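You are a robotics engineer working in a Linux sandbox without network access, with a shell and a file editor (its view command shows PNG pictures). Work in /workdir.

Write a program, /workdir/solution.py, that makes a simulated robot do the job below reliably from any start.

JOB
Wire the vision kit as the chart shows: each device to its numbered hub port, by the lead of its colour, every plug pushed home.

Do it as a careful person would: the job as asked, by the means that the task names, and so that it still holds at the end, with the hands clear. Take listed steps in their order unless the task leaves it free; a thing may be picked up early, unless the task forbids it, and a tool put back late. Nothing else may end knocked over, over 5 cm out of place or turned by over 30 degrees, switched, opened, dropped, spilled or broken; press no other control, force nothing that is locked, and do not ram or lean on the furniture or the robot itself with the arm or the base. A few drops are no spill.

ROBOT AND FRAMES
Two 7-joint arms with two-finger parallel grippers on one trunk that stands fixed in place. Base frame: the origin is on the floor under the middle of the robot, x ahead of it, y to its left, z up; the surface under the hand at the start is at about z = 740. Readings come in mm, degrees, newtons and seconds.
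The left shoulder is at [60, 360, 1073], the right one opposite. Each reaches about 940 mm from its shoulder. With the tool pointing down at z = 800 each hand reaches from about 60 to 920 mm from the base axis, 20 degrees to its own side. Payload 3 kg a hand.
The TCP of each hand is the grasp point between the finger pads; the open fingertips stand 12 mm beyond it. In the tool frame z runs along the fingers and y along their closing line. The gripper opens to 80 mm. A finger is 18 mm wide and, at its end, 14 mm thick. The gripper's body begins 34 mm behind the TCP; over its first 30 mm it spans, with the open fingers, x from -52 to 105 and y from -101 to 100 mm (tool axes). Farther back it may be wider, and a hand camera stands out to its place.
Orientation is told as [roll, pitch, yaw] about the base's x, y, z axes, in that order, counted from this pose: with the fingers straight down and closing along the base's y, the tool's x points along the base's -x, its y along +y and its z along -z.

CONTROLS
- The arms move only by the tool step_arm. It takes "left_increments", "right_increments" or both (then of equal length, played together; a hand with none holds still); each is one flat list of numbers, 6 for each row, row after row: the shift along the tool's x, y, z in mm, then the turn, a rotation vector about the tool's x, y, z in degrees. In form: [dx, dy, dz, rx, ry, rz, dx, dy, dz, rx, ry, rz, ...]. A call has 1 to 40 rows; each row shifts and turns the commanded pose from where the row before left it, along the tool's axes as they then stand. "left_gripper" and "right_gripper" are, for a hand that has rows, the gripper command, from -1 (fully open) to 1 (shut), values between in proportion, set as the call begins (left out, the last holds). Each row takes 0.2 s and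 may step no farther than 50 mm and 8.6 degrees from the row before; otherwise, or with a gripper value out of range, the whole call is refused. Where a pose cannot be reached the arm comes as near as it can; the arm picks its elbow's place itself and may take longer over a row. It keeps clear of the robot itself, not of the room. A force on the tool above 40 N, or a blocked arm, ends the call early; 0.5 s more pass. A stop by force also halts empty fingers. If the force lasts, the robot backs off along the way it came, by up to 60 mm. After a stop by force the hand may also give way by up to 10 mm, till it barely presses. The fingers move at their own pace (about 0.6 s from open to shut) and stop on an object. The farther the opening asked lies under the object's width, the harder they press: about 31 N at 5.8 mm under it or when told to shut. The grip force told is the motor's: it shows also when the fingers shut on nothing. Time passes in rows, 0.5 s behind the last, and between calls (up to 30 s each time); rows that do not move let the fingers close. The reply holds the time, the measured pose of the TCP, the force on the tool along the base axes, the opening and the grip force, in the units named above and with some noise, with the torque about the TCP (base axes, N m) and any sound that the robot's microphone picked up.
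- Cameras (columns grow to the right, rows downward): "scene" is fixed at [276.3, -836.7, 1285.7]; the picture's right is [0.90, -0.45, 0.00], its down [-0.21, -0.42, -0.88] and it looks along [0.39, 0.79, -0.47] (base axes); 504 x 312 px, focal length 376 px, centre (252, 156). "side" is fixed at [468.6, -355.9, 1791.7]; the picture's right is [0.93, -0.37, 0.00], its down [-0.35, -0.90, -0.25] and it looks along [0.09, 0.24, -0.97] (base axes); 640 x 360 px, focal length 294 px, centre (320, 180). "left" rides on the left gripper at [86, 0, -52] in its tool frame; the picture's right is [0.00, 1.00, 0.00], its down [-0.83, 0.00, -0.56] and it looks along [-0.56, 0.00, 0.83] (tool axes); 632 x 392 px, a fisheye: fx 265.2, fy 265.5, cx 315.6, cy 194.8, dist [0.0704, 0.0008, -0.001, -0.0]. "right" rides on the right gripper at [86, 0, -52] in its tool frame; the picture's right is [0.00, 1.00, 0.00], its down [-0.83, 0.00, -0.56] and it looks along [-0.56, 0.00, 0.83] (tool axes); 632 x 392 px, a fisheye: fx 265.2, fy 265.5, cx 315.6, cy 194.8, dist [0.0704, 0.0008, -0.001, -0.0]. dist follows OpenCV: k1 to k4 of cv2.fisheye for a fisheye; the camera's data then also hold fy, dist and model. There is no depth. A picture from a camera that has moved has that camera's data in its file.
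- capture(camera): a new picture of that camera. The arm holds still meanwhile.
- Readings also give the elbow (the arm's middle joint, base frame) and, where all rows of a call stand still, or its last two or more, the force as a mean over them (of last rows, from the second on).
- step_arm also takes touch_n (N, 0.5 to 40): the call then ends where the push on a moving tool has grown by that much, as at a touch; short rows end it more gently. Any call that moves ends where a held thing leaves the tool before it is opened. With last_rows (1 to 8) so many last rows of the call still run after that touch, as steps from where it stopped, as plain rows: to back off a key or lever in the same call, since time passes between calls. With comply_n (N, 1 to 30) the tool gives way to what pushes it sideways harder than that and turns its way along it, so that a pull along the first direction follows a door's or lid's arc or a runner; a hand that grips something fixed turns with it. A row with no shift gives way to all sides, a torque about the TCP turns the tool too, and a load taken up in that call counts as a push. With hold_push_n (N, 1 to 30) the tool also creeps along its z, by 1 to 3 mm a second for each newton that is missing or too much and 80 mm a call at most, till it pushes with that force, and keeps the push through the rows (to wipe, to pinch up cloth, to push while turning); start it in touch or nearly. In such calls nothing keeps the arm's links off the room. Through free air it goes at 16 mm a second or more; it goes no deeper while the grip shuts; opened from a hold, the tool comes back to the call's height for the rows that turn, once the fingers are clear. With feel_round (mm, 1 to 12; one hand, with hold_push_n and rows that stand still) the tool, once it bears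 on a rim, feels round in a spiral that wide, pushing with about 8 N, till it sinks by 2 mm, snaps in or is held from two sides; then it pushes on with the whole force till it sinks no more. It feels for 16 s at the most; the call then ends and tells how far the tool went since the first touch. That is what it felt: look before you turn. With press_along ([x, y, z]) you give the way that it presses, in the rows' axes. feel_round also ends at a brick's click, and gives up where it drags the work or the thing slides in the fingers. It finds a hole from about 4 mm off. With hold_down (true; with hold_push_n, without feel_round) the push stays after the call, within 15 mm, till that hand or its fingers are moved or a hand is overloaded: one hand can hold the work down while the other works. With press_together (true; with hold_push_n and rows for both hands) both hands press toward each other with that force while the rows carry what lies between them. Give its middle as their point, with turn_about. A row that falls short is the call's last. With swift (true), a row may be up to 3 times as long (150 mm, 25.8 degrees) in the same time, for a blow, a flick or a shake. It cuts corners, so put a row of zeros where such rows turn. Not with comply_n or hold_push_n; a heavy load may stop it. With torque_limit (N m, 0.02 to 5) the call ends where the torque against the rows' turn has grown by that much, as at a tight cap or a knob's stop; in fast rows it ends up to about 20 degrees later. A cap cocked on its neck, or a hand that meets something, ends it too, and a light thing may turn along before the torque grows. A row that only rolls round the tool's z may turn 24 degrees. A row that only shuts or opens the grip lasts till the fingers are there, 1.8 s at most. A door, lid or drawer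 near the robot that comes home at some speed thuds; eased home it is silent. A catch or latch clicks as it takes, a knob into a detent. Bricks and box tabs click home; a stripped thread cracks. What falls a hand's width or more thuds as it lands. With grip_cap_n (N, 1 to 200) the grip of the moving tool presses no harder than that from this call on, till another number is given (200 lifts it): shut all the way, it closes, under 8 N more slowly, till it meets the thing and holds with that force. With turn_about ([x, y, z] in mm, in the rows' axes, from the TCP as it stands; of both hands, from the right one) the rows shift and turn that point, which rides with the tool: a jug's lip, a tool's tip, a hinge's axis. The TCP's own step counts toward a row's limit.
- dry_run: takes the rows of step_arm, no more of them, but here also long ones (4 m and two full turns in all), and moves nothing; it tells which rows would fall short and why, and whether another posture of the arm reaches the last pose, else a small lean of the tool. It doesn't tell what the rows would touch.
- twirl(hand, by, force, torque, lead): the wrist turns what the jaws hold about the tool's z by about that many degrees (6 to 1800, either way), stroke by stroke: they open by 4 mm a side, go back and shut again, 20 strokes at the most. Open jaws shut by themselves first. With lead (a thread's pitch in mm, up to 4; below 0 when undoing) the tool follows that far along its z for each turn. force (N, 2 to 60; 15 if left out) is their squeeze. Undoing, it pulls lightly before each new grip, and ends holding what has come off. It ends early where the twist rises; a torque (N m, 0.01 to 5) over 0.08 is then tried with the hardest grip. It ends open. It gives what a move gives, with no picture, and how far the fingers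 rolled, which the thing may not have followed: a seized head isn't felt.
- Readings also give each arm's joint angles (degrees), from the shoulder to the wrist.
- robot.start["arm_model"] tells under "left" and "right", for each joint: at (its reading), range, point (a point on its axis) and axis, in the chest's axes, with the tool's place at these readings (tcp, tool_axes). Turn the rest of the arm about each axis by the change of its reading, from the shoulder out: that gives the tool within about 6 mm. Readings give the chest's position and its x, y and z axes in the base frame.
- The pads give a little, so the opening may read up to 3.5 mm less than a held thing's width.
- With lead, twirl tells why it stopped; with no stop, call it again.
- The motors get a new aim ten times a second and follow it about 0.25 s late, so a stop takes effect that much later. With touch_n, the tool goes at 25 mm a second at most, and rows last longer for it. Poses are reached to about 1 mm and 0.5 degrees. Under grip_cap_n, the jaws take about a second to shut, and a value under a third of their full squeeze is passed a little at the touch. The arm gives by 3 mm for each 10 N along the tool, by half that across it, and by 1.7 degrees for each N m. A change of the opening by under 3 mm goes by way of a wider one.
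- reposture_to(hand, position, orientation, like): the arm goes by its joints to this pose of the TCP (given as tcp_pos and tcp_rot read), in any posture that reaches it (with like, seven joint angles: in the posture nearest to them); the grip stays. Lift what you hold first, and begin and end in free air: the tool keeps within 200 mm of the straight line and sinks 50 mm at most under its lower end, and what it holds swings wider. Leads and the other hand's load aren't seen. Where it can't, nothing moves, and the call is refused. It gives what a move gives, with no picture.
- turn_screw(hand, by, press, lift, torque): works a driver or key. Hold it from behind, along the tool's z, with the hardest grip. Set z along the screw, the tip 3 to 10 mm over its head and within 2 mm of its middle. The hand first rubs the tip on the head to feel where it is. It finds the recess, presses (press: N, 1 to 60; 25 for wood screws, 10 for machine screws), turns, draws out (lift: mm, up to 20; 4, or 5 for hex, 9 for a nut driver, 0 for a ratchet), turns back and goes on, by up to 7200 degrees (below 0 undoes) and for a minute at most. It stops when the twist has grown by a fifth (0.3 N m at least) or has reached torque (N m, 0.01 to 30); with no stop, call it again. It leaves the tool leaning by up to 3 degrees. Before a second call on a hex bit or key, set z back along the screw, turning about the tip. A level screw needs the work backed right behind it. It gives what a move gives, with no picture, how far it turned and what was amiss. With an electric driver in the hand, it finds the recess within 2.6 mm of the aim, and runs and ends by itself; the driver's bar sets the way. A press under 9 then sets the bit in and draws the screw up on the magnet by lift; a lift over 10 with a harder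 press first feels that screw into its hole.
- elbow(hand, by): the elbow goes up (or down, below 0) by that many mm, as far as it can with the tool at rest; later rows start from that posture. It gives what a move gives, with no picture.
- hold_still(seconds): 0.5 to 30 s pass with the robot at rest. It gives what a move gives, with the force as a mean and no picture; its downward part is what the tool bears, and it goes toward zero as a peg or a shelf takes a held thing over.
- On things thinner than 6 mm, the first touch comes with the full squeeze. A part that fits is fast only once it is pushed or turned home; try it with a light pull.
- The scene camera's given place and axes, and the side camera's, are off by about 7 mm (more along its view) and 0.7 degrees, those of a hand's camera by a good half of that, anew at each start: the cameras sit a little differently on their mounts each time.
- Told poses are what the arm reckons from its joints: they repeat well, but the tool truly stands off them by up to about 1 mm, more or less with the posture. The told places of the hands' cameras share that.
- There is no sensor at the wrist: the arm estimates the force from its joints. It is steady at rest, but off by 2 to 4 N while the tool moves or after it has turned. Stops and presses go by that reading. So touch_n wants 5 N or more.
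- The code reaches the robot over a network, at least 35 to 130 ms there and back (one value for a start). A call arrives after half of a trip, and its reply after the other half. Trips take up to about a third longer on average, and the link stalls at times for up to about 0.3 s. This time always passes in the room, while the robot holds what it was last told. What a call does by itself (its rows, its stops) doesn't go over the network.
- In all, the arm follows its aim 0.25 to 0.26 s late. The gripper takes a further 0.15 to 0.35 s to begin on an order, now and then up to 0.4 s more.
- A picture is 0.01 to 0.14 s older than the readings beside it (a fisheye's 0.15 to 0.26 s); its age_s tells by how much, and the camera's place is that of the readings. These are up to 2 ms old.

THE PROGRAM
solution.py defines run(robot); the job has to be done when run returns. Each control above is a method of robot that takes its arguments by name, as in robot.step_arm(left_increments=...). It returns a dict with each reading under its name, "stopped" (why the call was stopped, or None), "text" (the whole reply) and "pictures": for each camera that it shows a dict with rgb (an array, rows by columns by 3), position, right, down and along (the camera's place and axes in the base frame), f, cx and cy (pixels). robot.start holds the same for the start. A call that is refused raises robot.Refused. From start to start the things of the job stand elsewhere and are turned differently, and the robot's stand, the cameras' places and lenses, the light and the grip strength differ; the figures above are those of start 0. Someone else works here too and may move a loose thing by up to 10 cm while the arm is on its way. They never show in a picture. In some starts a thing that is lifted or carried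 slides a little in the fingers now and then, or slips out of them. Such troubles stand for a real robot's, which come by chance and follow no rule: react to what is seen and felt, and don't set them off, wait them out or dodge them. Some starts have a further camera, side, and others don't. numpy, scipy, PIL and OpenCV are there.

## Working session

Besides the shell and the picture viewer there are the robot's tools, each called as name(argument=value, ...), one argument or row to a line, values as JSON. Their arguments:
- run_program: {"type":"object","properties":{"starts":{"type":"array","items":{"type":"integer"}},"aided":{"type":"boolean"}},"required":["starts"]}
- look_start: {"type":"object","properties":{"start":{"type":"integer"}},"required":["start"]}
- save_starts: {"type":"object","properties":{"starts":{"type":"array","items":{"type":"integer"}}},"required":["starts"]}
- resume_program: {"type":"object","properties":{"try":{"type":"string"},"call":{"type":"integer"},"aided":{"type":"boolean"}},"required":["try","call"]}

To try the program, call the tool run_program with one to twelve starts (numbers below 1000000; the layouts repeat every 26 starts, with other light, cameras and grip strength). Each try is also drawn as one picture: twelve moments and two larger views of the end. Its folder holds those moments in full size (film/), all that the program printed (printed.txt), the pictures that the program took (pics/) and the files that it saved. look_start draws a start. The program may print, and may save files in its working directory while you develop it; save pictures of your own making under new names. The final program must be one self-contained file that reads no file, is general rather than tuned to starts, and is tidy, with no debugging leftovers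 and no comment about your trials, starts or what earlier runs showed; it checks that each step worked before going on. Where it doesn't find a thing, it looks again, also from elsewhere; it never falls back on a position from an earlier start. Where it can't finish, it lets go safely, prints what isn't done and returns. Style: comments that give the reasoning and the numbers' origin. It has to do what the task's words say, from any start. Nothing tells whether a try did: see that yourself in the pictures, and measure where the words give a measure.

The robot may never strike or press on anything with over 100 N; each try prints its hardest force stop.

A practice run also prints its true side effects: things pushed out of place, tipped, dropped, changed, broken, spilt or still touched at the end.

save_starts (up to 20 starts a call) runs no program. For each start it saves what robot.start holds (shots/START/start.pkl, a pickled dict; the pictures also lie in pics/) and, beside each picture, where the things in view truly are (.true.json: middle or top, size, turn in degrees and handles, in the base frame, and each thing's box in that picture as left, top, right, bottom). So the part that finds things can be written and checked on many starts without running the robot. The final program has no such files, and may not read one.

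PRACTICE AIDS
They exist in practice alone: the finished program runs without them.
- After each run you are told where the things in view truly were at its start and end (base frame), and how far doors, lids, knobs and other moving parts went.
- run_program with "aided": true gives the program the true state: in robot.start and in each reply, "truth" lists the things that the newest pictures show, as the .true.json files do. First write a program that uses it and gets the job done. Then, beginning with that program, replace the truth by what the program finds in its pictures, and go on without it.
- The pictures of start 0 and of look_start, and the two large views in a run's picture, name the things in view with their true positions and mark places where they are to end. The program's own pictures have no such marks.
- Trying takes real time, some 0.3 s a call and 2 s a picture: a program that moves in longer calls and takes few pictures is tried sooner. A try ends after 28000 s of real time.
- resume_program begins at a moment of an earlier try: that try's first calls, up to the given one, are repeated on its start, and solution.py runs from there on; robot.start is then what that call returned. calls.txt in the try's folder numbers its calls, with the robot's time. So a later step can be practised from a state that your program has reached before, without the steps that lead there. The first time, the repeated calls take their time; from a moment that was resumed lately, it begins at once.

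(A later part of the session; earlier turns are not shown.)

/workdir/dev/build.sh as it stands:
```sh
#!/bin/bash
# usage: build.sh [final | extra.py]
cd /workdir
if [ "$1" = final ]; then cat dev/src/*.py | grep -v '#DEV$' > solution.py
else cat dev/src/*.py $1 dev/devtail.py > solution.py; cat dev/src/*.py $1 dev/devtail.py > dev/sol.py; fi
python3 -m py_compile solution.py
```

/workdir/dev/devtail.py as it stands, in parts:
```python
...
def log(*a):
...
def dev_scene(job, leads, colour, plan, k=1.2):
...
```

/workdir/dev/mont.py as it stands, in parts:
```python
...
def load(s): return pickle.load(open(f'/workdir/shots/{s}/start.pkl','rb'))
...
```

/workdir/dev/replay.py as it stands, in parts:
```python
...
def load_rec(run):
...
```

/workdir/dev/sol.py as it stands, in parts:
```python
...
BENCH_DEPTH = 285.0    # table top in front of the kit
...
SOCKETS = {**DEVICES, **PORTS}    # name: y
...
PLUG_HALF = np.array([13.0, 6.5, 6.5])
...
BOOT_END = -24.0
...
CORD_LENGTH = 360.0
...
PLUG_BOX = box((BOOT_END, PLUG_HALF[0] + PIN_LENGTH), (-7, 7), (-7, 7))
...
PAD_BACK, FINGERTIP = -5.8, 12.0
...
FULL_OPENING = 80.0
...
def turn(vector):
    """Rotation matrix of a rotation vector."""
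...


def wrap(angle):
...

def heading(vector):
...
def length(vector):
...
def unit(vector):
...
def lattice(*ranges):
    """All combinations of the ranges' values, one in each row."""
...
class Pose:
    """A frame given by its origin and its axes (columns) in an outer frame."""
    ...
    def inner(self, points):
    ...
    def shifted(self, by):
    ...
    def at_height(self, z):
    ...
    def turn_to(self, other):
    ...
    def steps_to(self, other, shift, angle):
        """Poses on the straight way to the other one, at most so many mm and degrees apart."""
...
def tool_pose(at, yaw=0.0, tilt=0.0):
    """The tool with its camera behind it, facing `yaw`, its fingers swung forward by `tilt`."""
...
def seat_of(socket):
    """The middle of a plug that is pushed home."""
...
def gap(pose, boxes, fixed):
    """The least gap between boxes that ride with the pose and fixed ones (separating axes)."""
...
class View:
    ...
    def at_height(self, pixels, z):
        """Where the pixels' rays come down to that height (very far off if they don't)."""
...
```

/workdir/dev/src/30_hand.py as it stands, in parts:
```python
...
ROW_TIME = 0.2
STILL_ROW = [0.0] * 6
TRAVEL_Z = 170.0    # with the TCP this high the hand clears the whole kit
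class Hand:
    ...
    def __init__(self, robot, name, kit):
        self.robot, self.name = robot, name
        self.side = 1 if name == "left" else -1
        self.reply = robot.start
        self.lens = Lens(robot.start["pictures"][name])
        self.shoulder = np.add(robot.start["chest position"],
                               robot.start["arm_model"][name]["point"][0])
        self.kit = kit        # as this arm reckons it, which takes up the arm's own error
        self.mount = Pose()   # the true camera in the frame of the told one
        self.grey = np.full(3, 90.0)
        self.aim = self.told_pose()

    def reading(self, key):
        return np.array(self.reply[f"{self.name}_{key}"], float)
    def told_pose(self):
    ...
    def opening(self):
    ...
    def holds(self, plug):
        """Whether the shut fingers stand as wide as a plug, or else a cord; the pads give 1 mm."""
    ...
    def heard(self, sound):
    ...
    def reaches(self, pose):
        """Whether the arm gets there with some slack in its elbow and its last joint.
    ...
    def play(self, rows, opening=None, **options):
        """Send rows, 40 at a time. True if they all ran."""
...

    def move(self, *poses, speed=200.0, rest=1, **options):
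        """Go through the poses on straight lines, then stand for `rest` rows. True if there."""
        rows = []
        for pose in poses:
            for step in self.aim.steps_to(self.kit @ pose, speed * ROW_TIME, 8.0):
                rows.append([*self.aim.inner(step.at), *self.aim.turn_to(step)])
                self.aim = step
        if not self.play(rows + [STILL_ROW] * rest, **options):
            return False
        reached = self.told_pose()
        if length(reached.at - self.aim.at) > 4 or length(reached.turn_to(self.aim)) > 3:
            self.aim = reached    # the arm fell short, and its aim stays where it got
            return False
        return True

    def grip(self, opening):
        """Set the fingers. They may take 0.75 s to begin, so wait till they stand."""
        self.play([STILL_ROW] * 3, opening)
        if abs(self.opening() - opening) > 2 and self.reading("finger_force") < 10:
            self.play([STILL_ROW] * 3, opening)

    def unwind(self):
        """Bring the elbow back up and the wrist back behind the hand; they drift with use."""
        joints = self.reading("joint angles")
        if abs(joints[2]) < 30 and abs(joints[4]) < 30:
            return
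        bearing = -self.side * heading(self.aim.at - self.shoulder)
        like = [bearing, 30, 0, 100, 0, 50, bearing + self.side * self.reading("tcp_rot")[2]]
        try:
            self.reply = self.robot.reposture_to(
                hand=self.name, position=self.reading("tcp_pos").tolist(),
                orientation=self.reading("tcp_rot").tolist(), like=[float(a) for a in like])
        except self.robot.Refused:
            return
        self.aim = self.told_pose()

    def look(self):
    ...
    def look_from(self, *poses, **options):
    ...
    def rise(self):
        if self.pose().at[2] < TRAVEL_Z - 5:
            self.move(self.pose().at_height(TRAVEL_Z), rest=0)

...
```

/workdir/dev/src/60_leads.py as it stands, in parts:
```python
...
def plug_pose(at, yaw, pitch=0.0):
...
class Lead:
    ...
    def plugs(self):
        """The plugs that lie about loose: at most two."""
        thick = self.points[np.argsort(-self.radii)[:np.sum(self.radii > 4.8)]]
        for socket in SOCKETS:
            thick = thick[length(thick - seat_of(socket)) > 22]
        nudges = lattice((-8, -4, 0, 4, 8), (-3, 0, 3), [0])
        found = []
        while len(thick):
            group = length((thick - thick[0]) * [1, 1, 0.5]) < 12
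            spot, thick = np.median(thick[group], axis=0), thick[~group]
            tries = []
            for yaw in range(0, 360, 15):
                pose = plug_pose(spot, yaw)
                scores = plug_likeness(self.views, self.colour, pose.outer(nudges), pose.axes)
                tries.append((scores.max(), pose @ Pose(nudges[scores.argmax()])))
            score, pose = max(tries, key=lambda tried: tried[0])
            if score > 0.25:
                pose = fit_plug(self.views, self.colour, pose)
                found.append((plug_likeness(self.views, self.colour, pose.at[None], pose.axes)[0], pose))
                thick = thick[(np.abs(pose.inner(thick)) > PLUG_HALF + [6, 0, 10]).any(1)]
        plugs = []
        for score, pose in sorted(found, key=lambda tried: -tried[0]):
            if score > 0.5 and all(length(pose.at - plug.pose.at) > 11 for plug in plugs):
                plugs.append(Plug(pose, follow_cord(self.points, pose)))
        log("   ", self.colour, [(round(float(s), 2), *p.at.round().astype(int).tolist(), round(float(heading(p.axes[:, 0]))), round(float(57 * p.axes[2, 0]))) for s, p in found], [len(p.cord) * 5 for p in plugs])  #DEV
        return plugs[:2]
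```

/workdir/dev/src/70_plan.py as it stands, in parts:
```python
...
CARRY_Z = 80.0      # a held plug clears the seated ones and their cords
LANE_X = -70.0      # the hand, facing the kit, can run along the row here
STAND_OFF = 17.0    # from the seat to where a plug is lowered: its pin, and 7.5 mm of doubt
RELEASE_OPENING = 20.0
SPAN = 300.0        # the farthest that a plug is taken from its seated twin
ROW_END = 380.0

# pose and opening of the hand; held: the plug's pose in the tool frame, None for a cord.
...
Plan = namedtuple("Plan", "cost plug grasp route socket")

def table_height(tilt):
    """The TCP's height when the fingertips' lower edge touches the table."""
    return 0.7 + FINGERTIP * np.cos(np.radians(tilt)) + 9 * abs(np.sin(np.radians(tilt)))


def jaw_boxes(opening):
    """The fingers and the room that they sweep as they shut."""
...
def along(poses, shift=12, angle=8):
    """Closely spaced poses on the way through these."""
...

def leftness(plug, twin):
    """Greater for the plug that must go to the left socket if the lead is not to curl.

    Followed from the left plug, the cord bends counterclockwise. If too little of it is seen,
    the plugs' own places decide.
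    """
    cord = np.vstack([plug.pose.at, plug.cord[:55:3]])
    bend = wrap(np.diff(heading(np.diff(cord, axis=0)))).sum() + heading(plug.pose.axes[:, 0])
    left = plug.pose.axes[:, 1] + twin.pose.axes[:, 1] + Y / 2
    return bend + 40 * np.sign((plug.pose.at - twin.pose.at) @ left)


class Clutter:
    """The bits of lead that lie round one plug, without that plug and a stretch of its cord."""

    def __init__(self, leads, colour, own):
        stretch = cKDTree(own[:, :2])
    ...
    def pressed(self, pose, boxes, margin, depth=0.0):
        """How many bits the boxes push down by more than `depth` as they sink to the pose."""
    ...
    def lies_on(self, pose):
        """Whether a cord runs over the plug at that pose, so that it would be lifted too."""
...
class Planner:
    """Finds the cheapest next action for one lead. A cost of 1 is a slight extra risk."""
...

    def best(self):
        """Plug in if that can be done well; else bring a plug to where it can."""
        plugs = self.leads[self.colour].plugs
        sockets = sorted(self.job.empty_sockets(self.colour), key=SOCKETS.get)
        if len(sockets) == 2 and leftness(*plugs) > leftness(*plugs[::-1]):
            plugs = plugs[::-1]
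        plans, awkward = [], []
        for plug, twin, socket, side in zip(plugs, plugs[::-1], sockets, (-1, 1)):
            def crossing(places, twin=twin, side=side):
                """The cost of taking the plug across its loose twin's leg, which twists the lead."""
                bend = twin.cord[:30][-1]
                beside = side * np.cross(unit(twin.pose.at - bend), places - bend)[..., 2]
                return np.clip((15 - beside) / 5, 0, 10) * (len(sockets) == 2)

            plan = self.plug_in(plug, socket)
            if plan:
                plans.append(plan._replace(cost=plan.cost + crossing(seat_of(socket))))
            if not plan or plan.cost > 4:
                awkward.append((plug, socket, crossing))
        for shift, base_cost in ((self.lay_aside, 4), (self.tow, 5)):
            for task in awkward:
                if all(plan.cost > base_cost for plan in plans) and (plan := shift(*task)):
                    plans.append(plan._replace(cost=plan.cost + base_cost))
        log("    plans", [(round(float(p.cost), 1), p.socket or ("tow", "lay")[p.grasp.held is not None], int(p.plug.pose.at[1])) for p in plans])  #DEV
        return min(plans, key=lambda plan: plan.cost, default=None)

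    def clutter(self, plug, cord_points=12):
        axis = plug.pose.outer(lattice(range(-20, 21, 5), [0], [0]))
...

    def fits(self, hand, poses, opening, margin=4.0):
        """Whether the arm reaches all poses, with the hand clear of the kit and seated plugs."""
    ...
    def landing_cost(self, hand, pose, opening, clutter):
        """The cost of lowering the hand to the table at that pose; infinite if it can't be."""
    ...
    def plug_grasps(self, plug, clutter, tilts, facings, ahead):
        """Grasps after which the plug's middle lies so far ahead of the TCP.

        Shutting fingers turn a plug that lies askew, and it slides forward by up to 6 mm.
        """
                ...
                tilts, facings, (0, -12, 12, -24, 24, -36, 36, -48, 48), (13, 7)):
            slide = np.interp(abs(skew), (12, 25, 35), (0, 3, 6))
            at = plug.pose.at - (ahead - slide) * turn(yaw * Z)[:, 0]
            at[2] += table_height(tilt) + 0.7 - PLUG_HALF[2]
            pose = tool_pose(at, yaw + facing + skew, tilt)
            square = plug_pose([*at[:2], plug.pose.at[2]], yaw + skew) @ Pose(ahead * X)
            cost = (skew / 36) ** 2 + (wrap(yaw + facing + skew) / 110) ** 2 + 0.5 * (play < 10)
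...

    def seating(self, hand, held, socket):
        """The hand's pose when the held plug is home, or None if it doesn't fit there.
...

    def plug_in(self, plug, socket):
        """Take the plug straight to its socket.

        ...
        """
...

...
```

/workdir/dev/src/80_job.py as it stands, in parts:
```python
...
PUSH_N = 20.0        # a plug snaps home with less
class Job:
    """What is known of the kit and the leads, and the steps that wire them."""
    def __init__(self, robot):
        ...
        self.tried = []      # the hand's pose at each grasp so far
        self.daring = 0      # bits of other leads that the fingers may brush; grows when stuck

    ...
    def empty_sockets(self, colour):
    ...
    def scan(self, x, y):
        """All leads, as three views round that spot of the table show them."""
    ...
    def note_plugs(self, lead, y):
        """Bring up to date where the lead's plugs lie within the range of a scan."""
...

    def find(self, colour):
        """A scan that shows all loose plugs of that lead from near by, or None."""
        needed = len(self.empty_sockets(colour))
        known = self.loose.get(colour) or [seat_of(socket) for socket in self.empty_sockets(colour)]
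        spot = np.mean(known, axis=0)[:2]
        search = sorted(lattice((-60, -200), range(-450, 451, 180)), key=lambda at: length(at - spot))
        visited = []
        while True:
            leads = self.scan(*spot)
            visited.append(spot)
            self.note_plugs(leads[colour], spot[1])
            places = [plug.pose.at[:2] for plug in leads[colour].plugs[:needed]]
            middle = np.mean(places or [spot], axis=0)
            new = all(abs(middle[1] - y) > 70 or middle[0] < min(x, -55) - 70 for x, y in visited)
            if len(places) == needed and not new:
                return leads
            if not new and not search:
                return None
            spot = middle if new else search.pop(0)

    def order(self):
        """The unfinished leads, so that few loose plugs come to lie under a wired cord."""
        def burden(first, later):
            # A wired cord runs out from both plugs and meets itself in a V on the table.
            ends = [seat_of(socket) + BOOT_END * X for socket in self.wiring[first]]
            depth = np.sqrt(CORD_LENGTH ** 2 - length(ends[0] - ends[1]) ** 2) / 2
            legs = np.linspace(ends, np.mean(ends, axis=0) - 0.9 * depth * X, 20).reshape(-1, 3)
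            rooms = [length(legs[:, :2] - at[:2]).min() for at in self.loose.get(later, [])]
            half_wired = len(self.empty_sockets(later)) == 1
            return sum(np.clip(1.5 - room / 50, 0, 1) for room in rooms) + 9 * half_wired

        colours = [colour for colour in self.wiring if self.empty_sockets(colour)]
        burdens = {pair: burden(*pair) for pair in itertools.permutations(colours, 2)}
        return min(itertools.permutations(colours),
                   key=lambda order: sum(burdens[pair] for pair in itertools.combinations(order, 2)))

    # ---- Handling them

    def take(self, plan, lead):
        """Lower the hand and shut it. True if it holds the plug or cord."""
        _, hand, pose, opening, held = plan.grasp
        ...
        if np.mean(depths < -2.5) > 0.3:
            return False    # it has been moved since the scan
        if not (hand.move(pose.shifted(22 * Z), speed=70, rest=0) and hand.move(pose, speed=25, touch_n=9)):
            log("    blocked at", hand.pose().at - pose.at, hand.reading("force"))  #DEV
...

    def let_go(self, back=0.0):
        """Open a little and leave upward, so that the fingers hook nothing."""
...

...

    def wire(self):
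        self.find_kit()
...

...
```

View /workdir/view/inhand.png

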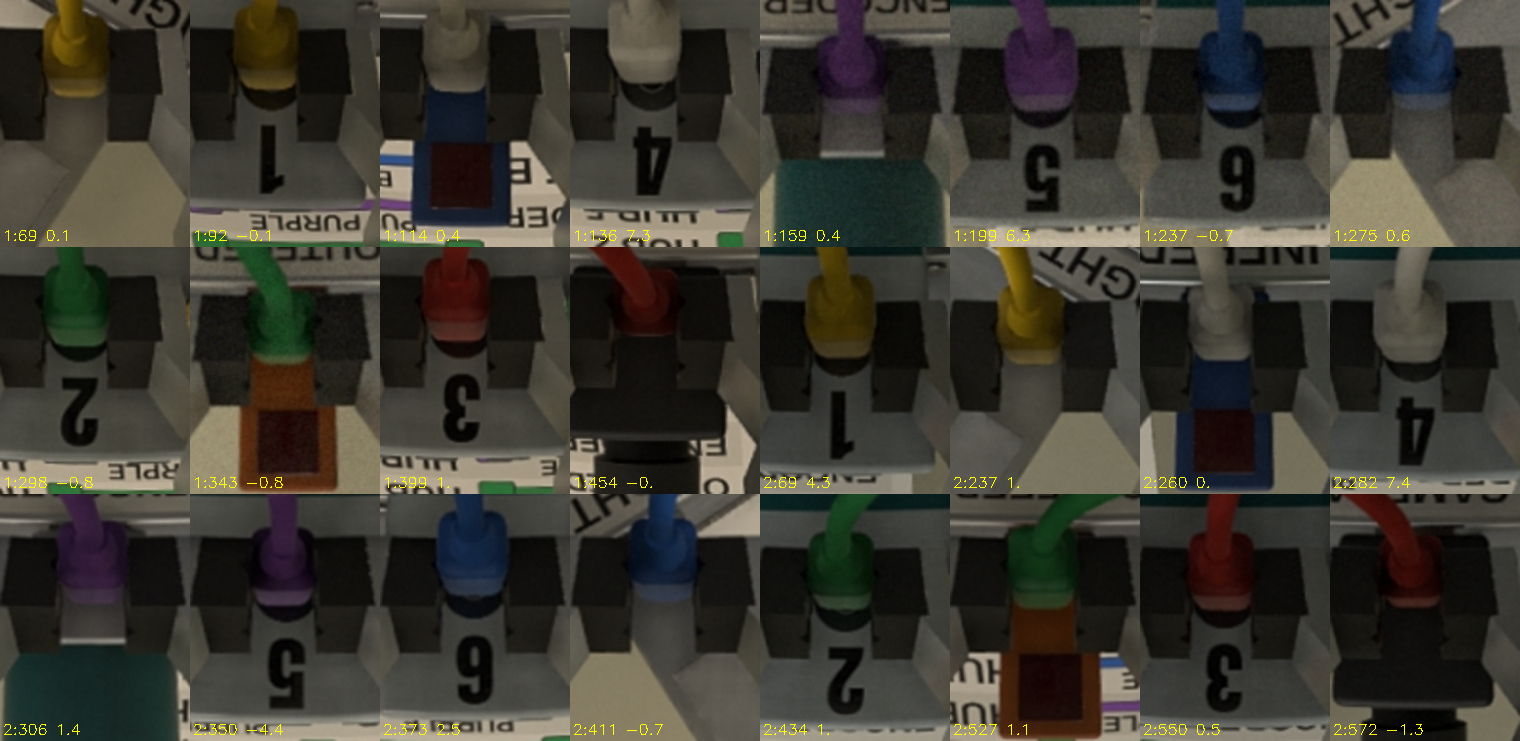

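```bash
cd /workdir/dev; ls ../runs/011_start1 ../runs/011_start1/film | grep -v act_ | head -40; cat > ends.py <<'E'
from replay import *
import sys
for run in sys.argv[1:]:
    st,rec=load_rec(run); T={}
    for n,kw,q in rec[-40:]:
        if isinstance(q,dict):
            for t in q.get('truth') or []:
                if 'plug' in t['name']: T[(t['name'][:-5],round(t['centre'][1]/17))]=(t['centre'],t.get('yaw'))
    print(run,[(k[0],v[0][0],v[0][2],v[1]) for k,v in sorted(T.items())])
E
python3 ends.py 011_start{0,1,2}
```

```text
../runs/011_start1:
calls.txt
film
film.png
pics
printed.txt
rec.pkl
solution.py

../runs/011_start1/film:
00_0s.png
01_23s.png
02_62s.png
03_88s.png
04_116s.png
05_172s.png
06_216s.png
07_305s.png
08_380s.png
09_472s.png
10_650s.png
11_701s.png
011_start0 [('green', 776.0, 785.0, -90.0), ('green', 776.0, 785.0, -90.0), ('purple', 776.0, 785.0, -90.0), ('purple', 776.0, 785.0, -90.0), ('red', 776.0, 785.0, -90.0), ('red', 776.0, 785.0, -90.0), ('red', 625.0, 810.0, -17.0), ('white', 776.0, 786.0, -90.0), ('white', 776.0, 785.0, -90.0), ('yellow', 776.0, 785.0, -90.0), ('yellow', 775.0, 785.0, -86.0)]
011_start1 [('green', 775.0, 786.0, -90.0), ('green', 776.0, 785.0, -89.0), ('purple', 776.0, 785.0, -90.0), ('purple', 776.0, 786.0, -90.0), ('red', 776.0, 785.0, -90.0), ('red', 682.0, 811.0, -39.0), ('red', 775.0, 786.0, -90.0), ('white', 776.0, 785.0, -90.0), ('white', 776.0, 785.0, -89.0), ('yellow', 776.0, 785.0, -90.0), ('yellow', 775.0, 785.0, -86.0)]
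011_start2 [('green', 776.0, 785.0, -92.0), ('green', 775.0, 785.0, -94.0), ('purple', 776.0, 785.0, -89.0), ('purple', 776.0, 785.0, -90.0), ('red', 776.0, 785.0, -90.0), ('red', 776.0, 785.0, -90.0), ('red', 614.0, 810.0, -13.0), ('white', 776.0, 785.0, -90.0), ('white', 775.0, 785.0, -87.0), ('yellow', 776.0, 785.0, -90.0), ('yellow', 775.0, 785.0, -87.0)]
```

View /workdir/runs/011_start2/film.png

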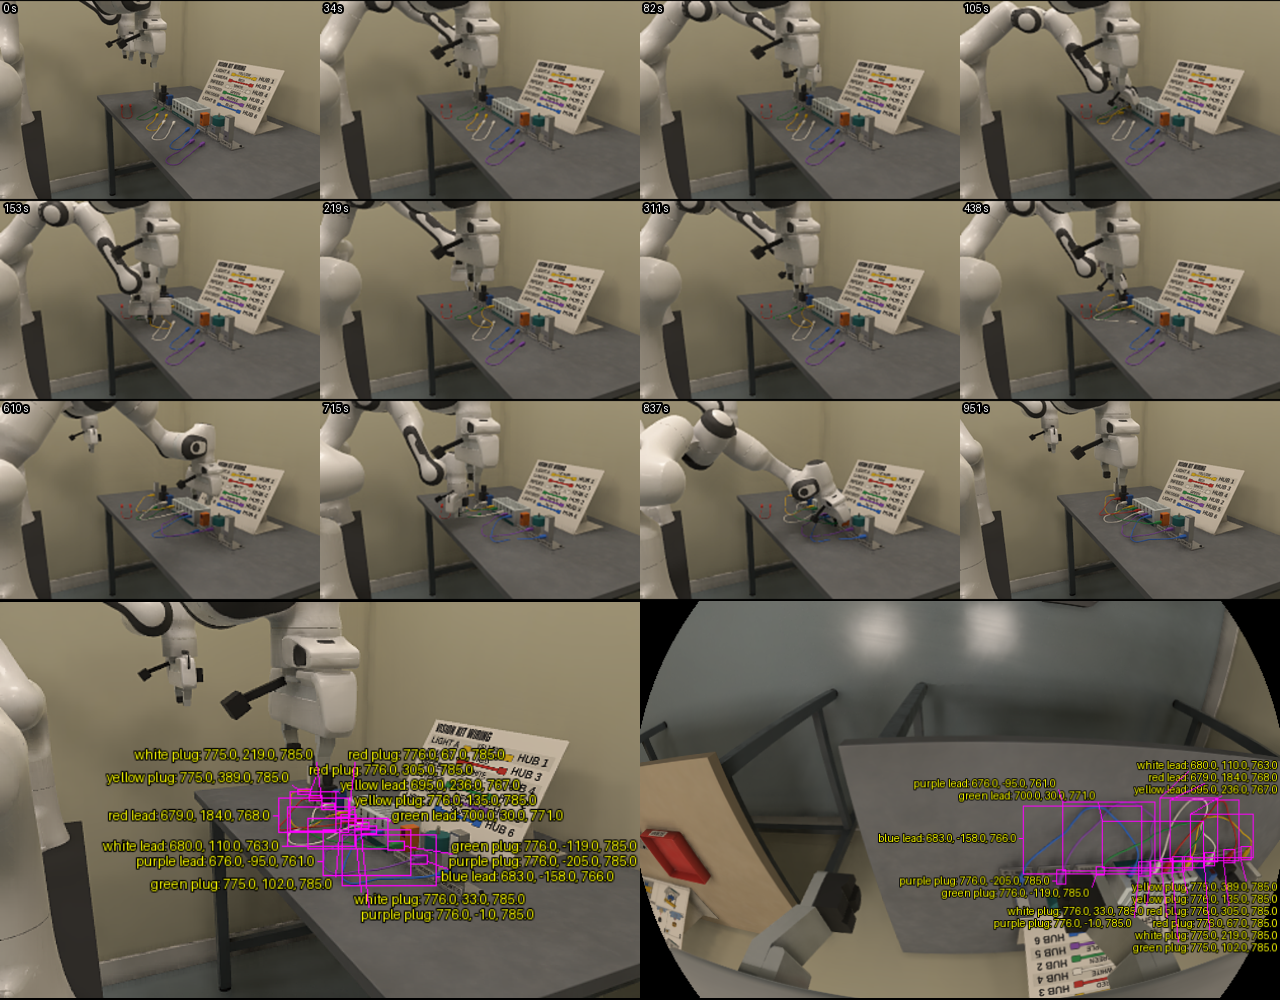

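```bash
cd /workdir/dev; cp -r src src_011; python3 - <<'E'
import re
def sub(f,a,b,n=1):
    p='/workdir/dev/src/'+f; t=open(p).read()
    assert t.count(a)>=1,(f,a)
    assert n!=1 or t.count(a)==1,(f,a,t.count(a))
    open(p,'w').write(t.replace(a,b))
f='30_hand.py'
sub(f,"        self.grey = np.full(3, 90.0)\n        self.aim = self.told_pose()\n","        self.grey = np.full(3, 90.0)\n")
sub(f,"""                self.aim = self.told_pose()
                return False""","                return False")
t=open('src/'+f).read()
a=t.index("    def move("); b=t.index("    def grip(")
t=t[:a]+'''    def move(self, *poses, speed=200.0, rest=0, **options):
        """Go through the poses on straight lines, then stand for `rest` rows. True if there.

        The rows count from the measured pose, so a short last move takes out the arm's offset.
        """
        rows, last = [], self.pose()
        for pose in poses:
            for step in last.steps_to(pose, speed * ROW_TIME, 8.0):
                rows.append([*last.inner(step.at), *last.turn_to(step)])
                last = step
        ran = self.play(rows + [STILL_ROW] * rest, **options)
        return ran and length(self.pose().at - last.at) < 6 and length(self.pose().turn_to(last)) < 3

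'''+t[b:]
open('src/'+f,'w').write(t)
sub(f,"heading(self.aim.at - self.shoulder)","heading(self.told_pose().at - self.shoulder)")
sub(f,"""            return
        self.aim = self.told_pose()
""","""            pass    # nothing moved; it is tried again after the next scan
""")
sub(f,"at_height(TRAVEL_Z), rest=0)","at_height(TRAVEL_Z))")

f='60_leads.py'
sub(f,"""        thick = self.points[np.argsort(-self.radii)[:np.sum(self.radii > 4.8)]]
        for socket in SOCKETS:
            thick = thick[length(thick - seat_of(socket)) > 22]
""","""        seats = np.array([seat_of(socket) for socket in SOCKETS])
        thick = self.points[np.argsort(-self.radii)[:np.sum(self.radii > 4.8)]]
        thick = thick[length(thick[:, None] - seats).min(1) > 22]
""")
sub(f,"""            if score > 0.5 and all(length(pose.at - plug.pose.at) > 11 for plug in plugs):
""","""            new = all(length(pose.at - plug.pose.at) > 11 for plug in plugs)
            if score > 0.5 and new and length(pose.at - seats).min() > 15:
""")

f='70_plan.py'
sub(f,"ROW_END = 380.0\n","ROW_END = 380.0     # the outer edge of the lights' stands\nSIDE_LIMIT = 570.0  # no plug is laid nearer than this to the table's ends, at 640\n")
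t=open('src/'+f).read()
a=t.index("def leftness("); b=t.index("class Clutter")
t=t[:a]+'''def knee(plug):
    """Where the plug's stiff leg meets the lead's middle bend, 150 mm down the cord."""
    cord = np.vstack([plug.pose.at, plug.cord[:31]])
    return cord[-1] + unit(cord[-1] - cord[0]) * 5 * (32 - len(cord))


def leftness(plug, twin):
    """Greater for the plug that must go to the left socket if the lead is not to curl.

    Followed from the left plug, the cord bends counterclockwise. If too little of it is seen,
    the plugs' own places decide.
    """
    cord = np.vstack([plug.pose.at, plug.cord[:55:3]])
    bend = wrap(np.diff(heading(np.diff(cord, axis=0)))).sum() + heading(plug.pose.axes[:, 0])
    left = plug.pose.axes[:, 1] + twin.pose.axes[:, 1] + Y / 2
    return bend + 40 * np.sign((plug.pose.at - twin.pose.at) @ left)


'''+t[b:]
a=t.index("    def best("); b=t.index("    def clutter(")
t=t[:a]+'''    def best(self):
        """Plug in if that can be done well; else bring a plug to where it can."""
        if self.behind_row() and (plan := self.draw_out()):
            return plan
        plans, awkward = [], []
        for task in self.tasks():
            plan = self.plug_in(task)
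            plans += [plan] if plan else []
            if not plan or plan.cost > 4:
                awkward.append(task)
        for shift, base_cost in ((self.lay_aside, 4), (self.tow, 5)):
            for task in awkward:
                if all(plan.cost > base_cost for plan in plans) and (plan := shift(task)):
                    plans.append(plan._replace(cost=plan.cost + base_cost))
        log("    plans", [(round(float(p.cost), 1), p.socket or ("tow", "lay")[p.grasp.held is not None], int(p.plug.pose.at[1])) for p in plans])  #DEV
        return min(plans, key=lambda plan: plan.cost, default=None)

    def tasks(self):
        """Which of the plugs in view goes to which socket."""
        sockets = sorted(self.job.empty_sockets(self.colour), key=SOCKETS.get)
        plugs = self.leads[self.colour].plugs[:len(sockets)]
        if len(plugs) == 1:
            return [Task(plugs[0], sockets[-1 if leftness(*plugs, *plugs) > 0 else 0])]
        right, left = plugs[::-1] if leftness(*plugs) > leftness(*plugs[::-1]) else plugs
        return [Task(right, sockets[0], left, -1), Task(left, sockets[1], right, 1)]

'''+t[b:]
a=t.index("    def plug_in(")
t=t[:a]+'''    def plug_in(self, task):
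        """Take the plug straight to its socket.

        With the fingers swung forward by 25 to 28 degrees the gripper stays behind the kit's
        face, and the camera still clears the table.
        """
        plug, socket, clutter = task.plug, task.socket, self.clutter(task.plug)
        if abs(plug.pose.axes[2, 0]) > 0.1 or (clutter.lies_on(plug.pose) and not self.job.daring):
            return None
        for grasp in (grasp for tilt, ahead in ((25, 8.5), (28, 10.5))
                      for grasp in self.plug_grasps(plug, clutter, [tilt], [0], ahead)):
            home = self.seating(grasp.hand, grasp.held, socket)
            if home is None:
                continue
            x, y, _ = grasp.pose.at
            facing_kit = grasp.held.axes.T
            ready = home.shifted(-STAND_OFF * X)
            route = [grasp.pose.at_height(CARRY_Z), Pose([min(x, LANE_X), y, CARRY_Z], facing_kit),
                     Pose([LANE_X, SOCKETS[socket], CARRY_Z], facing_kit),
                     ready.at_height(CARRY_Z), ready]
            if self.fits(grasp.hand, along(route[:3]), RELEASE_OPENING):
                return Plan(grasp.cost + task.crossing(seat_of(socket)), plug, grasp, route, socket)
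        return None

    def behind_row(self):
        """Whether over 40 mm of the lead run behind the devices, where it would snag."""
        x, y, _ = self.leads[self.colour].points.T
        behind = (x > 25) & (np.abs(y) > 135) & (np.abs(y) < ROW_END - 40)
        return len(np.unique(y[behind] // 5)) > 8

    def draw_out(self):
        """Pull the lead out past the row's end by its rear plug, lifted over the stands' feet."""
        for plug in sorted(self.leads[self.colour].plugs, key=lambda plug: -plug.pose.at[0]):
            x, y, _ = plug.pose.at
            if x < -100:
                continue
            for grasp in self.plug_grasps(plug, self.clutter(plug), [12, 25, 0], [0, 180], 4.0):
                lifted = grasp.pose.at_height(CARRY_Z)
                out = lifted.shifted((np.sign(y) * SIDE_LIMIT - y) * Y)
                front = out.shifted((-150 - x) * X)
                route = [lifted, out, front, front.at_height(grasp.pose.at[2])]
                if self.fits(grasp.hand, along(route), RELEASE_OPENING):
                    return Plan(grasp.cost, plug, grasp, route, None)
        return None

    def spot_costs(self, task, places, yaws, clutter):
        """How bad it would be to have the plug lie at each of these places and headings."""
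        x, y, _ = places.T
        ways = np.column_stack([np.cos(np.radians(yaws)), np.sin(np.radians(yaws)), 0 * x])
        room = np.minimum(clutter.room(places - 8 * ways), clutter.room(places + 15 * ways) + 12)
        # The gripper is 204 mm wide: the more a plug points aside, the farther out it must lie.
        too_near = x + 45 + 0.7 * np.minimum(np.abs(yaws), 90)
        # A lead springs back from a short shift, so each further one is to be bolder.
        shifts = length(places - task.plug.pose.at)
        too_short = 25 * (1 + min(self.job.shifts[self.colour], 3)) - shifts
        costs = (np.maximum(36 - room, 0) / 6 + np.maximum(too_near, 0) / 15 + (yaws / 70) ** 2
                 + np.maximum(-130 - x, 0) / 40 + np.maximum(too_short, 0) / 12 + shifts / 150)
        for anchor in self.anchors:
            costs[length(places - anchor) > SPAN] = np.inf
        costs[np.abs(y) > SIDE_LIMIT] = np.inf
        seat = seat_of(task.socket)
        hands = [hand for hand in self.job.hands if hand.reaches(tool_pose(seat, 0, 25))]
        for k in np.flatnonzero(costs < np.inf):
            if not any(hand.reaches(tool_pose(places[k] - 25 * hand.side * Y, yaws[k] / 2, 25))
                       for hand in hands):
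                costs[k] += 4 + abs(y[k] - seat[1]) / 60
        return costs

    def shift(self, plug, clutter, options):
        """The cheapest of the (cost, grasp, shift, turn) options that can be carried out."""
        for cost, grasp, shift, angle in sorted(options, key=lambda option: option[0]):
            goal = Pose(grasp.pose.at + shift, turn(angle * Z) @ grasp.pose.axes)
            if cost + self.landing_cost(grasp.hand, goal, RELEASE_OPENING, clutter) == np.inf:
                continue
            # The lower a lead is carried, the less it lifts of what lies across it.
            for z in (25, 50, CARRY_Z):
                route = [grasp.pose.at_height(max(z, grasp.pose.at[2])), goal.at_height(z), goal]
                way = along(route[:2])
                loads = [pose @ grasp.held for pose in way if grasp.held]
                if (self.fits(grasp.hand, way, RELEASE_OPENING)
                        and all(gap(load, PLUG_BOX[None], self.fixed) > 0 for load in loads)
                        and (z == CARRY_Z or all(clutter.pressed(pose, jaw_boxes(13), 2) < 3
                                                 for pose in way))):
                    return Plan(cost, plug, grasp, route, None)
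        return None

    def lay(self, task, clutter, grasps):
        """Lay the plug down at a free spot, with one of these grasps.

        However it is let go, a plug comes to point away from its knee, and one that is pushed
        toward the knee springs back.
        """
        places = lattice(range(-190, -50, 15), task.plug.pose.at[1] + np.arange(-300, 301, 15),
                         [PLUG_HALF[2]])
        legs = places - knee(task.plug)
        pushed = length(task.plug.pose.at - knee(task.plug)) - length(legs)
        costs = (self.spot_costs(task, places, heading(legs), clutter)
                 + np.maximum(pushed, 0) / 25 + task.crossing(places) / 2)
        options = []
        for grasp, k in itertools.product(grasps, np.argsort(costs)[:150]):
            lying = grasp.pose @ grasp.held
            angle = wrap(heading(legs[k]) - heading(lying.axes[:, 0]))
            options += [(grasp.cost / 2 + costs[k] + abs(askew) / 30, grasp, places[k] - lying.at,
                         angle + askew) for askew in (0, -30, 30)]
        return self.shift(task.plug, clutter, options)

    def lay_aside(self, task):
        """Take the plug any way round and lay it down where it is easier to take."""
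        plug, clutter = task.plug, self.clutter(task.plug)
        if abs(plug.pose.axes[2, 0]) > 0.6 or (clutter.lies_on(plug.pose) and not self.job.daring):
            return None
        grasps = self.plug_grasps(plug, clutter, [12, 25, 0], [0, 180], 4.0)
        return self.lay(task, clutter, grasps[::len(grasps) // 8 + 1])

    def tow(self, task):
        """Draw a plug that the fingers can't get at into the open by its cord."""
        plug, plans = task.plug, []
        for k in range(3, min(len(plug.cord) - 2, 38), 3):
            at, clutter = plug.cord[k], self.clutter(plug, k + 10)
            yaw = heading(plug.cord[k - 2] - plug.cord[k + 2])
            grasps = self.grasps(
                [(k / 20 + abs(skew) / 50 + tilt / 30 + (wrap(yaw + facing + skew) / 130) ** 2,
                  tool_pose([*at[:2], max(lowest(tilt), at[2])], yaw + facing + skew, tilt),
                  18 + 0.3 * abs(skew), None)
                 for tilt, facing, skew in lattice((0, 12), (0, 180), (0, -25, 25, -45, 45))], clutter)
            if not grasps:
                continue
            leg = (plug.pose.at - at) * [1, 1, 0]
            asides, lengths = lattice(range(-90, 91, 15), (35, 55, 80, 110)).T
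            shifts = np.array([turn(aside * Z) @ unit(-leg) for aside in asides]) * lengths[:, None]
            # The stiff leg trails like a rod: it swings in behind the pull along a tractrix.
            swings = asides - 2 * np.degrees(np.arctan(
                np.tan(np.radians(asides / 2)) * np.exp(-lengths / (length(leg) + 40))))
            places = plug.pose.at - leg + shifts + [turn(swing * Z) @ leg for swing in swings]
            yaws = wrap(heading(plug.pose.axes[:, 0]) + swings)
            costs = (self.spot_costs(task, places, yaws, clutter)
                     + task.crossing(places) / 4 + (asides / 90) ** 2
                     + np.maximum(50 - BENCH_DEPTH - (at + shifts)[:, 0], 0) / 8)
            plans.append(self.shift(plug, clutter, [
                (grasp.cost + cost, grasp, shift, swing)
                for grasp in grasps[:4] for cost, shift, swing in zip(costs, shifts, swings)]))
        return min(filter(None, plans), key=lambda plan: plan.cost, default=None)


'''
open('src/'+f,'w').write(t)
sub(f,'''def table_height(tilt):
    """The TCP's height when the fingertips' lower edge touches the table."""
    return 0.7 + FINGERTIP''','''class Task(namedtuple("Task", "plug socket twin side", defaults=(None, 0))):
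    """A plug and its socket; if its twin is loose too, the side of it (1 is left) to keep to."""

    def crossing(self, places):
        """The cost of taking the plug across its twin's leg, which would put a curl in the lead."""
        if self.twin is None:
            return 0.0
        leg = unit(self.twin.pose.at - knee(self.twin))
        beside = self.side * np.cross(leg, places - knee(self.twin))[..., 2]
        return np.clip((15 - beside) / 5, 0, 10)


def lowest(tilt):
    """The TCP's height with the fingertips 1.4 mm above the table, clear of the arm's error."""
    return 1.4 + FINGERTIP''')
sub(f,"at[2] += table_height(tilt) + 0.7 - PLUG_HALF[2]","at[2] = lowest(tilt) + max(at[2] - PLUG_HALF[2] - 0.5, 0)")
sub(f,"(0, 3, 6))","(0, 2, 3.5))")
sub(f,"it slides forward by up to 6 mm","it slides forward by 0 to 7 mm")
sub(f,"square = plug_pose([*at[:2], plug.pose.at[2]], yaw + skew) @ Pose(ahead * X)","square = plug_pose(at - (lowest(tilt) - PLUG_HALF[2]) * Z, yaw + skew) @ Pose(ahead * X)")

f='80_job.py'
sub(f,"""        self.daring = 0      # bits""","""        self.shifts = Counter()    # colour: how often it was shifted since a plug of it went in
        self.daring = 0      # bits""")
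t=open('src/'+f).read()
a=t.index("    def find(self"); b=t.index("    # ---- Handling them")
t=t[:a]+'''    def find(self, colour):
        """A scan that shows the lead's loose plugs from near by, or None.

        One plug is enough: if its twin is hidden, moving the one will bring out the other.
        """
        known = self.loose.get(colour) or [seat_of(socket) for socket in self.empty_sockets(colour)]
        spot = np.mean(known, axis=0)[:2]
        search = sorted(lattice((-60, -200), range(-450, 451, 180)), key=lambda at: length(at - spot))
        for x, y in [spot, *search]:
            leads = self.scan(x, y)
            self.note_plugs(leads[colour], y)
            if leads[colour].plugs:
                middle = np.mean(self.loose[colour], axis=0)
                if abs(middle[1] - y) > 70 or abs(min(middle[0], -55) - min(x, -55)) > 70:
                    leads = self.scan(*middle[:2])
                    self.note_plugs(leads[colour], middle[1])
            if leads[colour].plugs:
                return leads
        return None

    def order(self):
        """The unfinished leads, in the order that buries the fewest under wired cords."""
        def burden(first, later):
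            # A wired cord runs out from both plugs and meets itself in a V on the table.
            ends = np.array([seat_of(socket) + BOOT_END * X for socket in self.wiring[first]])
            depth = np.sqrt(max(CORD_LENGTH ** 2 - length(ends[0] - ends[1]) ** 2, 0)) / 2
            legs = np.linspace(ends, ends.mean(0) - 0.9 * depth * X, 20).reshape(-1, 3)
            goal = np.mean([SOCKETS[socket] for socket in self.wiring[later]])
            total = 9.0 * (len(self.empty_sockets(later)) == 1 or self.shifts[later] > 0)
            for at in self.loose.get(later, []):
                total += np.clip(1.5 - length(legs[:, :2] - at[:2]).min() / 50, 0, 1)
                # A lead that has far to go from within the V winds round the wired cord.
                if ends[:, 1].min() - 20 < at[1] < ends[:, 1].max() + 20:
                    total += ((at[1] - goal) / 170) ** 2
            return total

        colours = [colour for colour in self.wiring if self.empty_sockets(colour)]
        burdens = {pair: burden(*pair) for pair in itertools.permutations(colours, 2)}
        return min(itertools.permutations(colours),
                   key=lambda order: sum(burdens[pair] for pair in itertools.combinations(order, 2)))

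'''+t[b:]
a=t.index("    def let_go("); b=t.index("    def wire(")
t=t[:a]+'''    def let_go(self):
        """Open a little, and wider above the cords, so that nothing is hooked or lifted."""
        hand = self.hand
        hand.grip(max(RELEASE_OPENING, hand.opening() + 4))
        hand.move(hand.pose().shifted(20 * Z), speed=60)
        hand.move(hand.pose().shifted(40 * Z), speed=50, opening=min(hand.opening() + 14, FULL_OPENING))
        hand.rise()

    def set_down(self, route):
        """Carry what is held along the route, and let go where it touches the table."""
        hand = self.hand
        if not hand.move(*route[:-1], speed=90):
            route = [hand.pose().at_height(route[-1].at[2])]
        if hand.opening() > 1:
            hand.move(route[-1].shifted(1.5 * Z), speed=25, touch_n=8)
        self.let_go()

    def push_home(self, plan):
        """Carry the plug to its socket, feel for the hole and push. True if it snapped in."""
        hand, ready = plan.grasp.hand, plan.route[-1]
        hand.look_from(plan.route[0], speed=90)  #DEV
        if not (hand.move(*plan.route[:-1], speed=100) and hand.holds(plan.grasp.held)):
            return False
        for reach in (4, 8):
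            if not (hand.move(ready, speed=50) and hand.holds(plan.grasp.held)):
                return False
            hand.look()  #DEV
            hand.play([STILL_ROW] * 3, hold_push_n=PUSH_N, feel_round=reach,
                      press_along=ready.axes[0].tolist())
            log("    push", hand.pose().at - ready.at - STAND_OFF * X, hand.opening(), hand.reading("force"), [v for k, v in hand.reply.items() if "first touch" in k])  #DEV
            if hand.heard("snap"):
                return True
        return False

    def lay_down(self, plan, planner):
        """Lay a plug that didn't go in on the table, to take it afresh."""
        hand = plan.grasp.hand
        back = hand.pose().shifted(min(LANE_X - hand.pose().at[0], 0) * X)
        hand.move(hand.pose().shifted(-15 * X), Pose(back.at, plan.route[1].axes).at_height(CARRY_Z),
                  speed=60)
        if hand.opening() < 1:
            log("FAILED dropped")  #DEV
            return
        grasp = plan.grasp._replace(pose=hand.pose())
        task = Task(plan.plug._replace(pose=grasp.pose @ grasp.held), plan.socket)
        way = planner.lay(task, planner.clutter(plan.plug, None), [grasp])
        self.set_down(way.route if way else [grasp.pose, grasp.pose.at_height(plan.grasp.pose.at[2])])

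    def act(self, colour):
        """Do one thing toward wiring that lead. False if nothing can be done for it now."""
        leads = self.find(colour)
        planner = leads and Planner(self, leads, colour)
        plan = planner and planner.best()
        if leads: dev_scene(self, leads, colour, plan)  #DEV
        if not plan:
            return False
        hand, place = plan.grasp.hand, plan.plug.pose.at
        if not self.take(plan, leads[colour]):
            log("FAILED take")  #DEV
            self.let_go()
            return True
        self.loose[colour] = [at for at in self.loose[colour] if at is not place]
        if plan.socket and self.push_home(plan):
            self.seated[plan.socket] = colour
            self.shifts[colour] = 0
            hand.grip(RELEASE_OPENING)
            hand.move(hand.pose().shifted([-20, 0, 60]), speed=80)
            return True
        if plan.socket:
            log("FAILED push")  #DEV
            self.lay_down(plan, planner)
        else:
            self.shifts[colour] += 1
            self.set_down(plan.route)
        self.loose[colour].append(place + (hand.pose().at - plan.grasp.pose.at) * [1, 1, 0])
        return True

'''+t[b:]
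t=t.replace("speed=70, rest=0)","speed=70)")
open('src/'+f,'w').write(t)
E
sed -i "s/            print('\\\\n' \* 2100 + '.')//" devtail.py; tail -4 devtail.py; ./build.sh
cat > t_order.py <<'E'
import json,glob,numpy as np, sol as S
W={'yellow':('LIGHT A','HUB 1'),'red':('CAMERA','HUB 3'),'white':('INFEED','HUB 4'),'green':('OUTFEED','HUB 2'),'purple':('ENCODER','HUB 5'),'blue':('LIGHT B','HUB 6')}
for s in range(26):
    T=[t for f in glob.glob(f'/workdir/shots/{s}/pics/*.true.json') for t in (lambda d:d if isinstance(d,list) else d['things'])(json.load(open(f)))]
    hub=[t for t in T if 'hub' in t['name']][0]['centre']
    j=S.Job.__new__(S.Job); j.wiring=W; j.seated={}; j.shifts=S.Counter(); j.loose={}
    for c in W:
        P={tuple(t['centre']) for t in T if t['name']==c+' plug'}
        if not P:
            l=[t for t in T if t['name']==c+' lead'][0]['centre']; P=[(l[0]+85,l[1]+d,746) for d in(-22,22)]
        j.loose[c]=[np.array(p)-[789,hub[1],740] for p in P]
    print(s,hub[1],''.join(c[0] for c in j.order()),{c[0]:[tuple(p[:2].astype(int).tolist()) for p in v] for c,v in j.loose.items()})
E
python3 t_order.py | tr -d "' "
```

```text
        log('real', _tm.time() - t, 'cpu', _tm.process_time())
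        if getattr(robot, 'replay', False) is not True:
            _pk.dump((robot.start, _REC), open('rec.pkl', 'wb'))
Traceback (most recent call last):
  File "/workdir/dev/t_order.py", line 5, in <module>
    hub=[t for t in T if 'hub' in t['name']][0]['centre']
        ~~~~~~~~~~~~~~~~~~~~~~~~~~~~~~~~~~~~^^^
IndexError: list index out of range
```

```bash
cd /workdir/dev; ls ../shots/0 ../shots/0/pics; python3 -c "
import json,glob
for f in glob.glob('/workdir/shots/0/**/*.true.json',recursive=True):
    d=json.load(open(f)); print(f,[t['name'] for t in (d if isinstance(d,list) else d['things'])])
"
```

```text
../shots/0:
pics
start.pkl

../shots/0/pics:
000_left.json
000_left.png
000_left.true.json
000_right.json
000_right.png
000_right.true.json
000_scene.json
000_scene.png
000_scene.true.json
000_side.json
000_side.png
000_side.true.json
/workdir/shots/0/pics/000_side.true.json ['yellow lead', 'yellow plug', 'yellow plug', 'red lead', 'red plug', 'red plug', 'white lead', 'white plug', 'white plug', 'green lead', 'green plug', 'green plug', 'purple lead', 'purple plug', 'purple plug', 'blue lead']
/workdir/shots/0/pics/000_scene.true.json ['yellow lead', 'yellow plug', 'yellow plug', 'red lead', 'red plug', 'red plug', 'white lead', 'white plug', 'white plug', 'green lead', 'green plug', 'green plug', 'purple lead', 'purple plug', 'purple plug', 'blue lead']
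/workdir/shots/0/pics/000_right.true.json ['yellow lead', 'yellow plug', 'yellow plug', 'red lead', 'red plug', 'red plug', 'white lead', 'white plug', 'white plug', 'green lead', 'green plug', 'green plug', 'purple lead', 'purple plug', 'purple plug', 'blue lead']
/workdir/shots/0/pics/000_left.true.json ['yellow lead', 'yellow plug', 'yellow plug', 'red lead', 'red plug', 'red plug', 'white lead', 'white plug', 'white plug', 'green lead', 'green plug', 'green plug', 'purple lead', 'purple plug', 'purple plug', 'blue lead']
```

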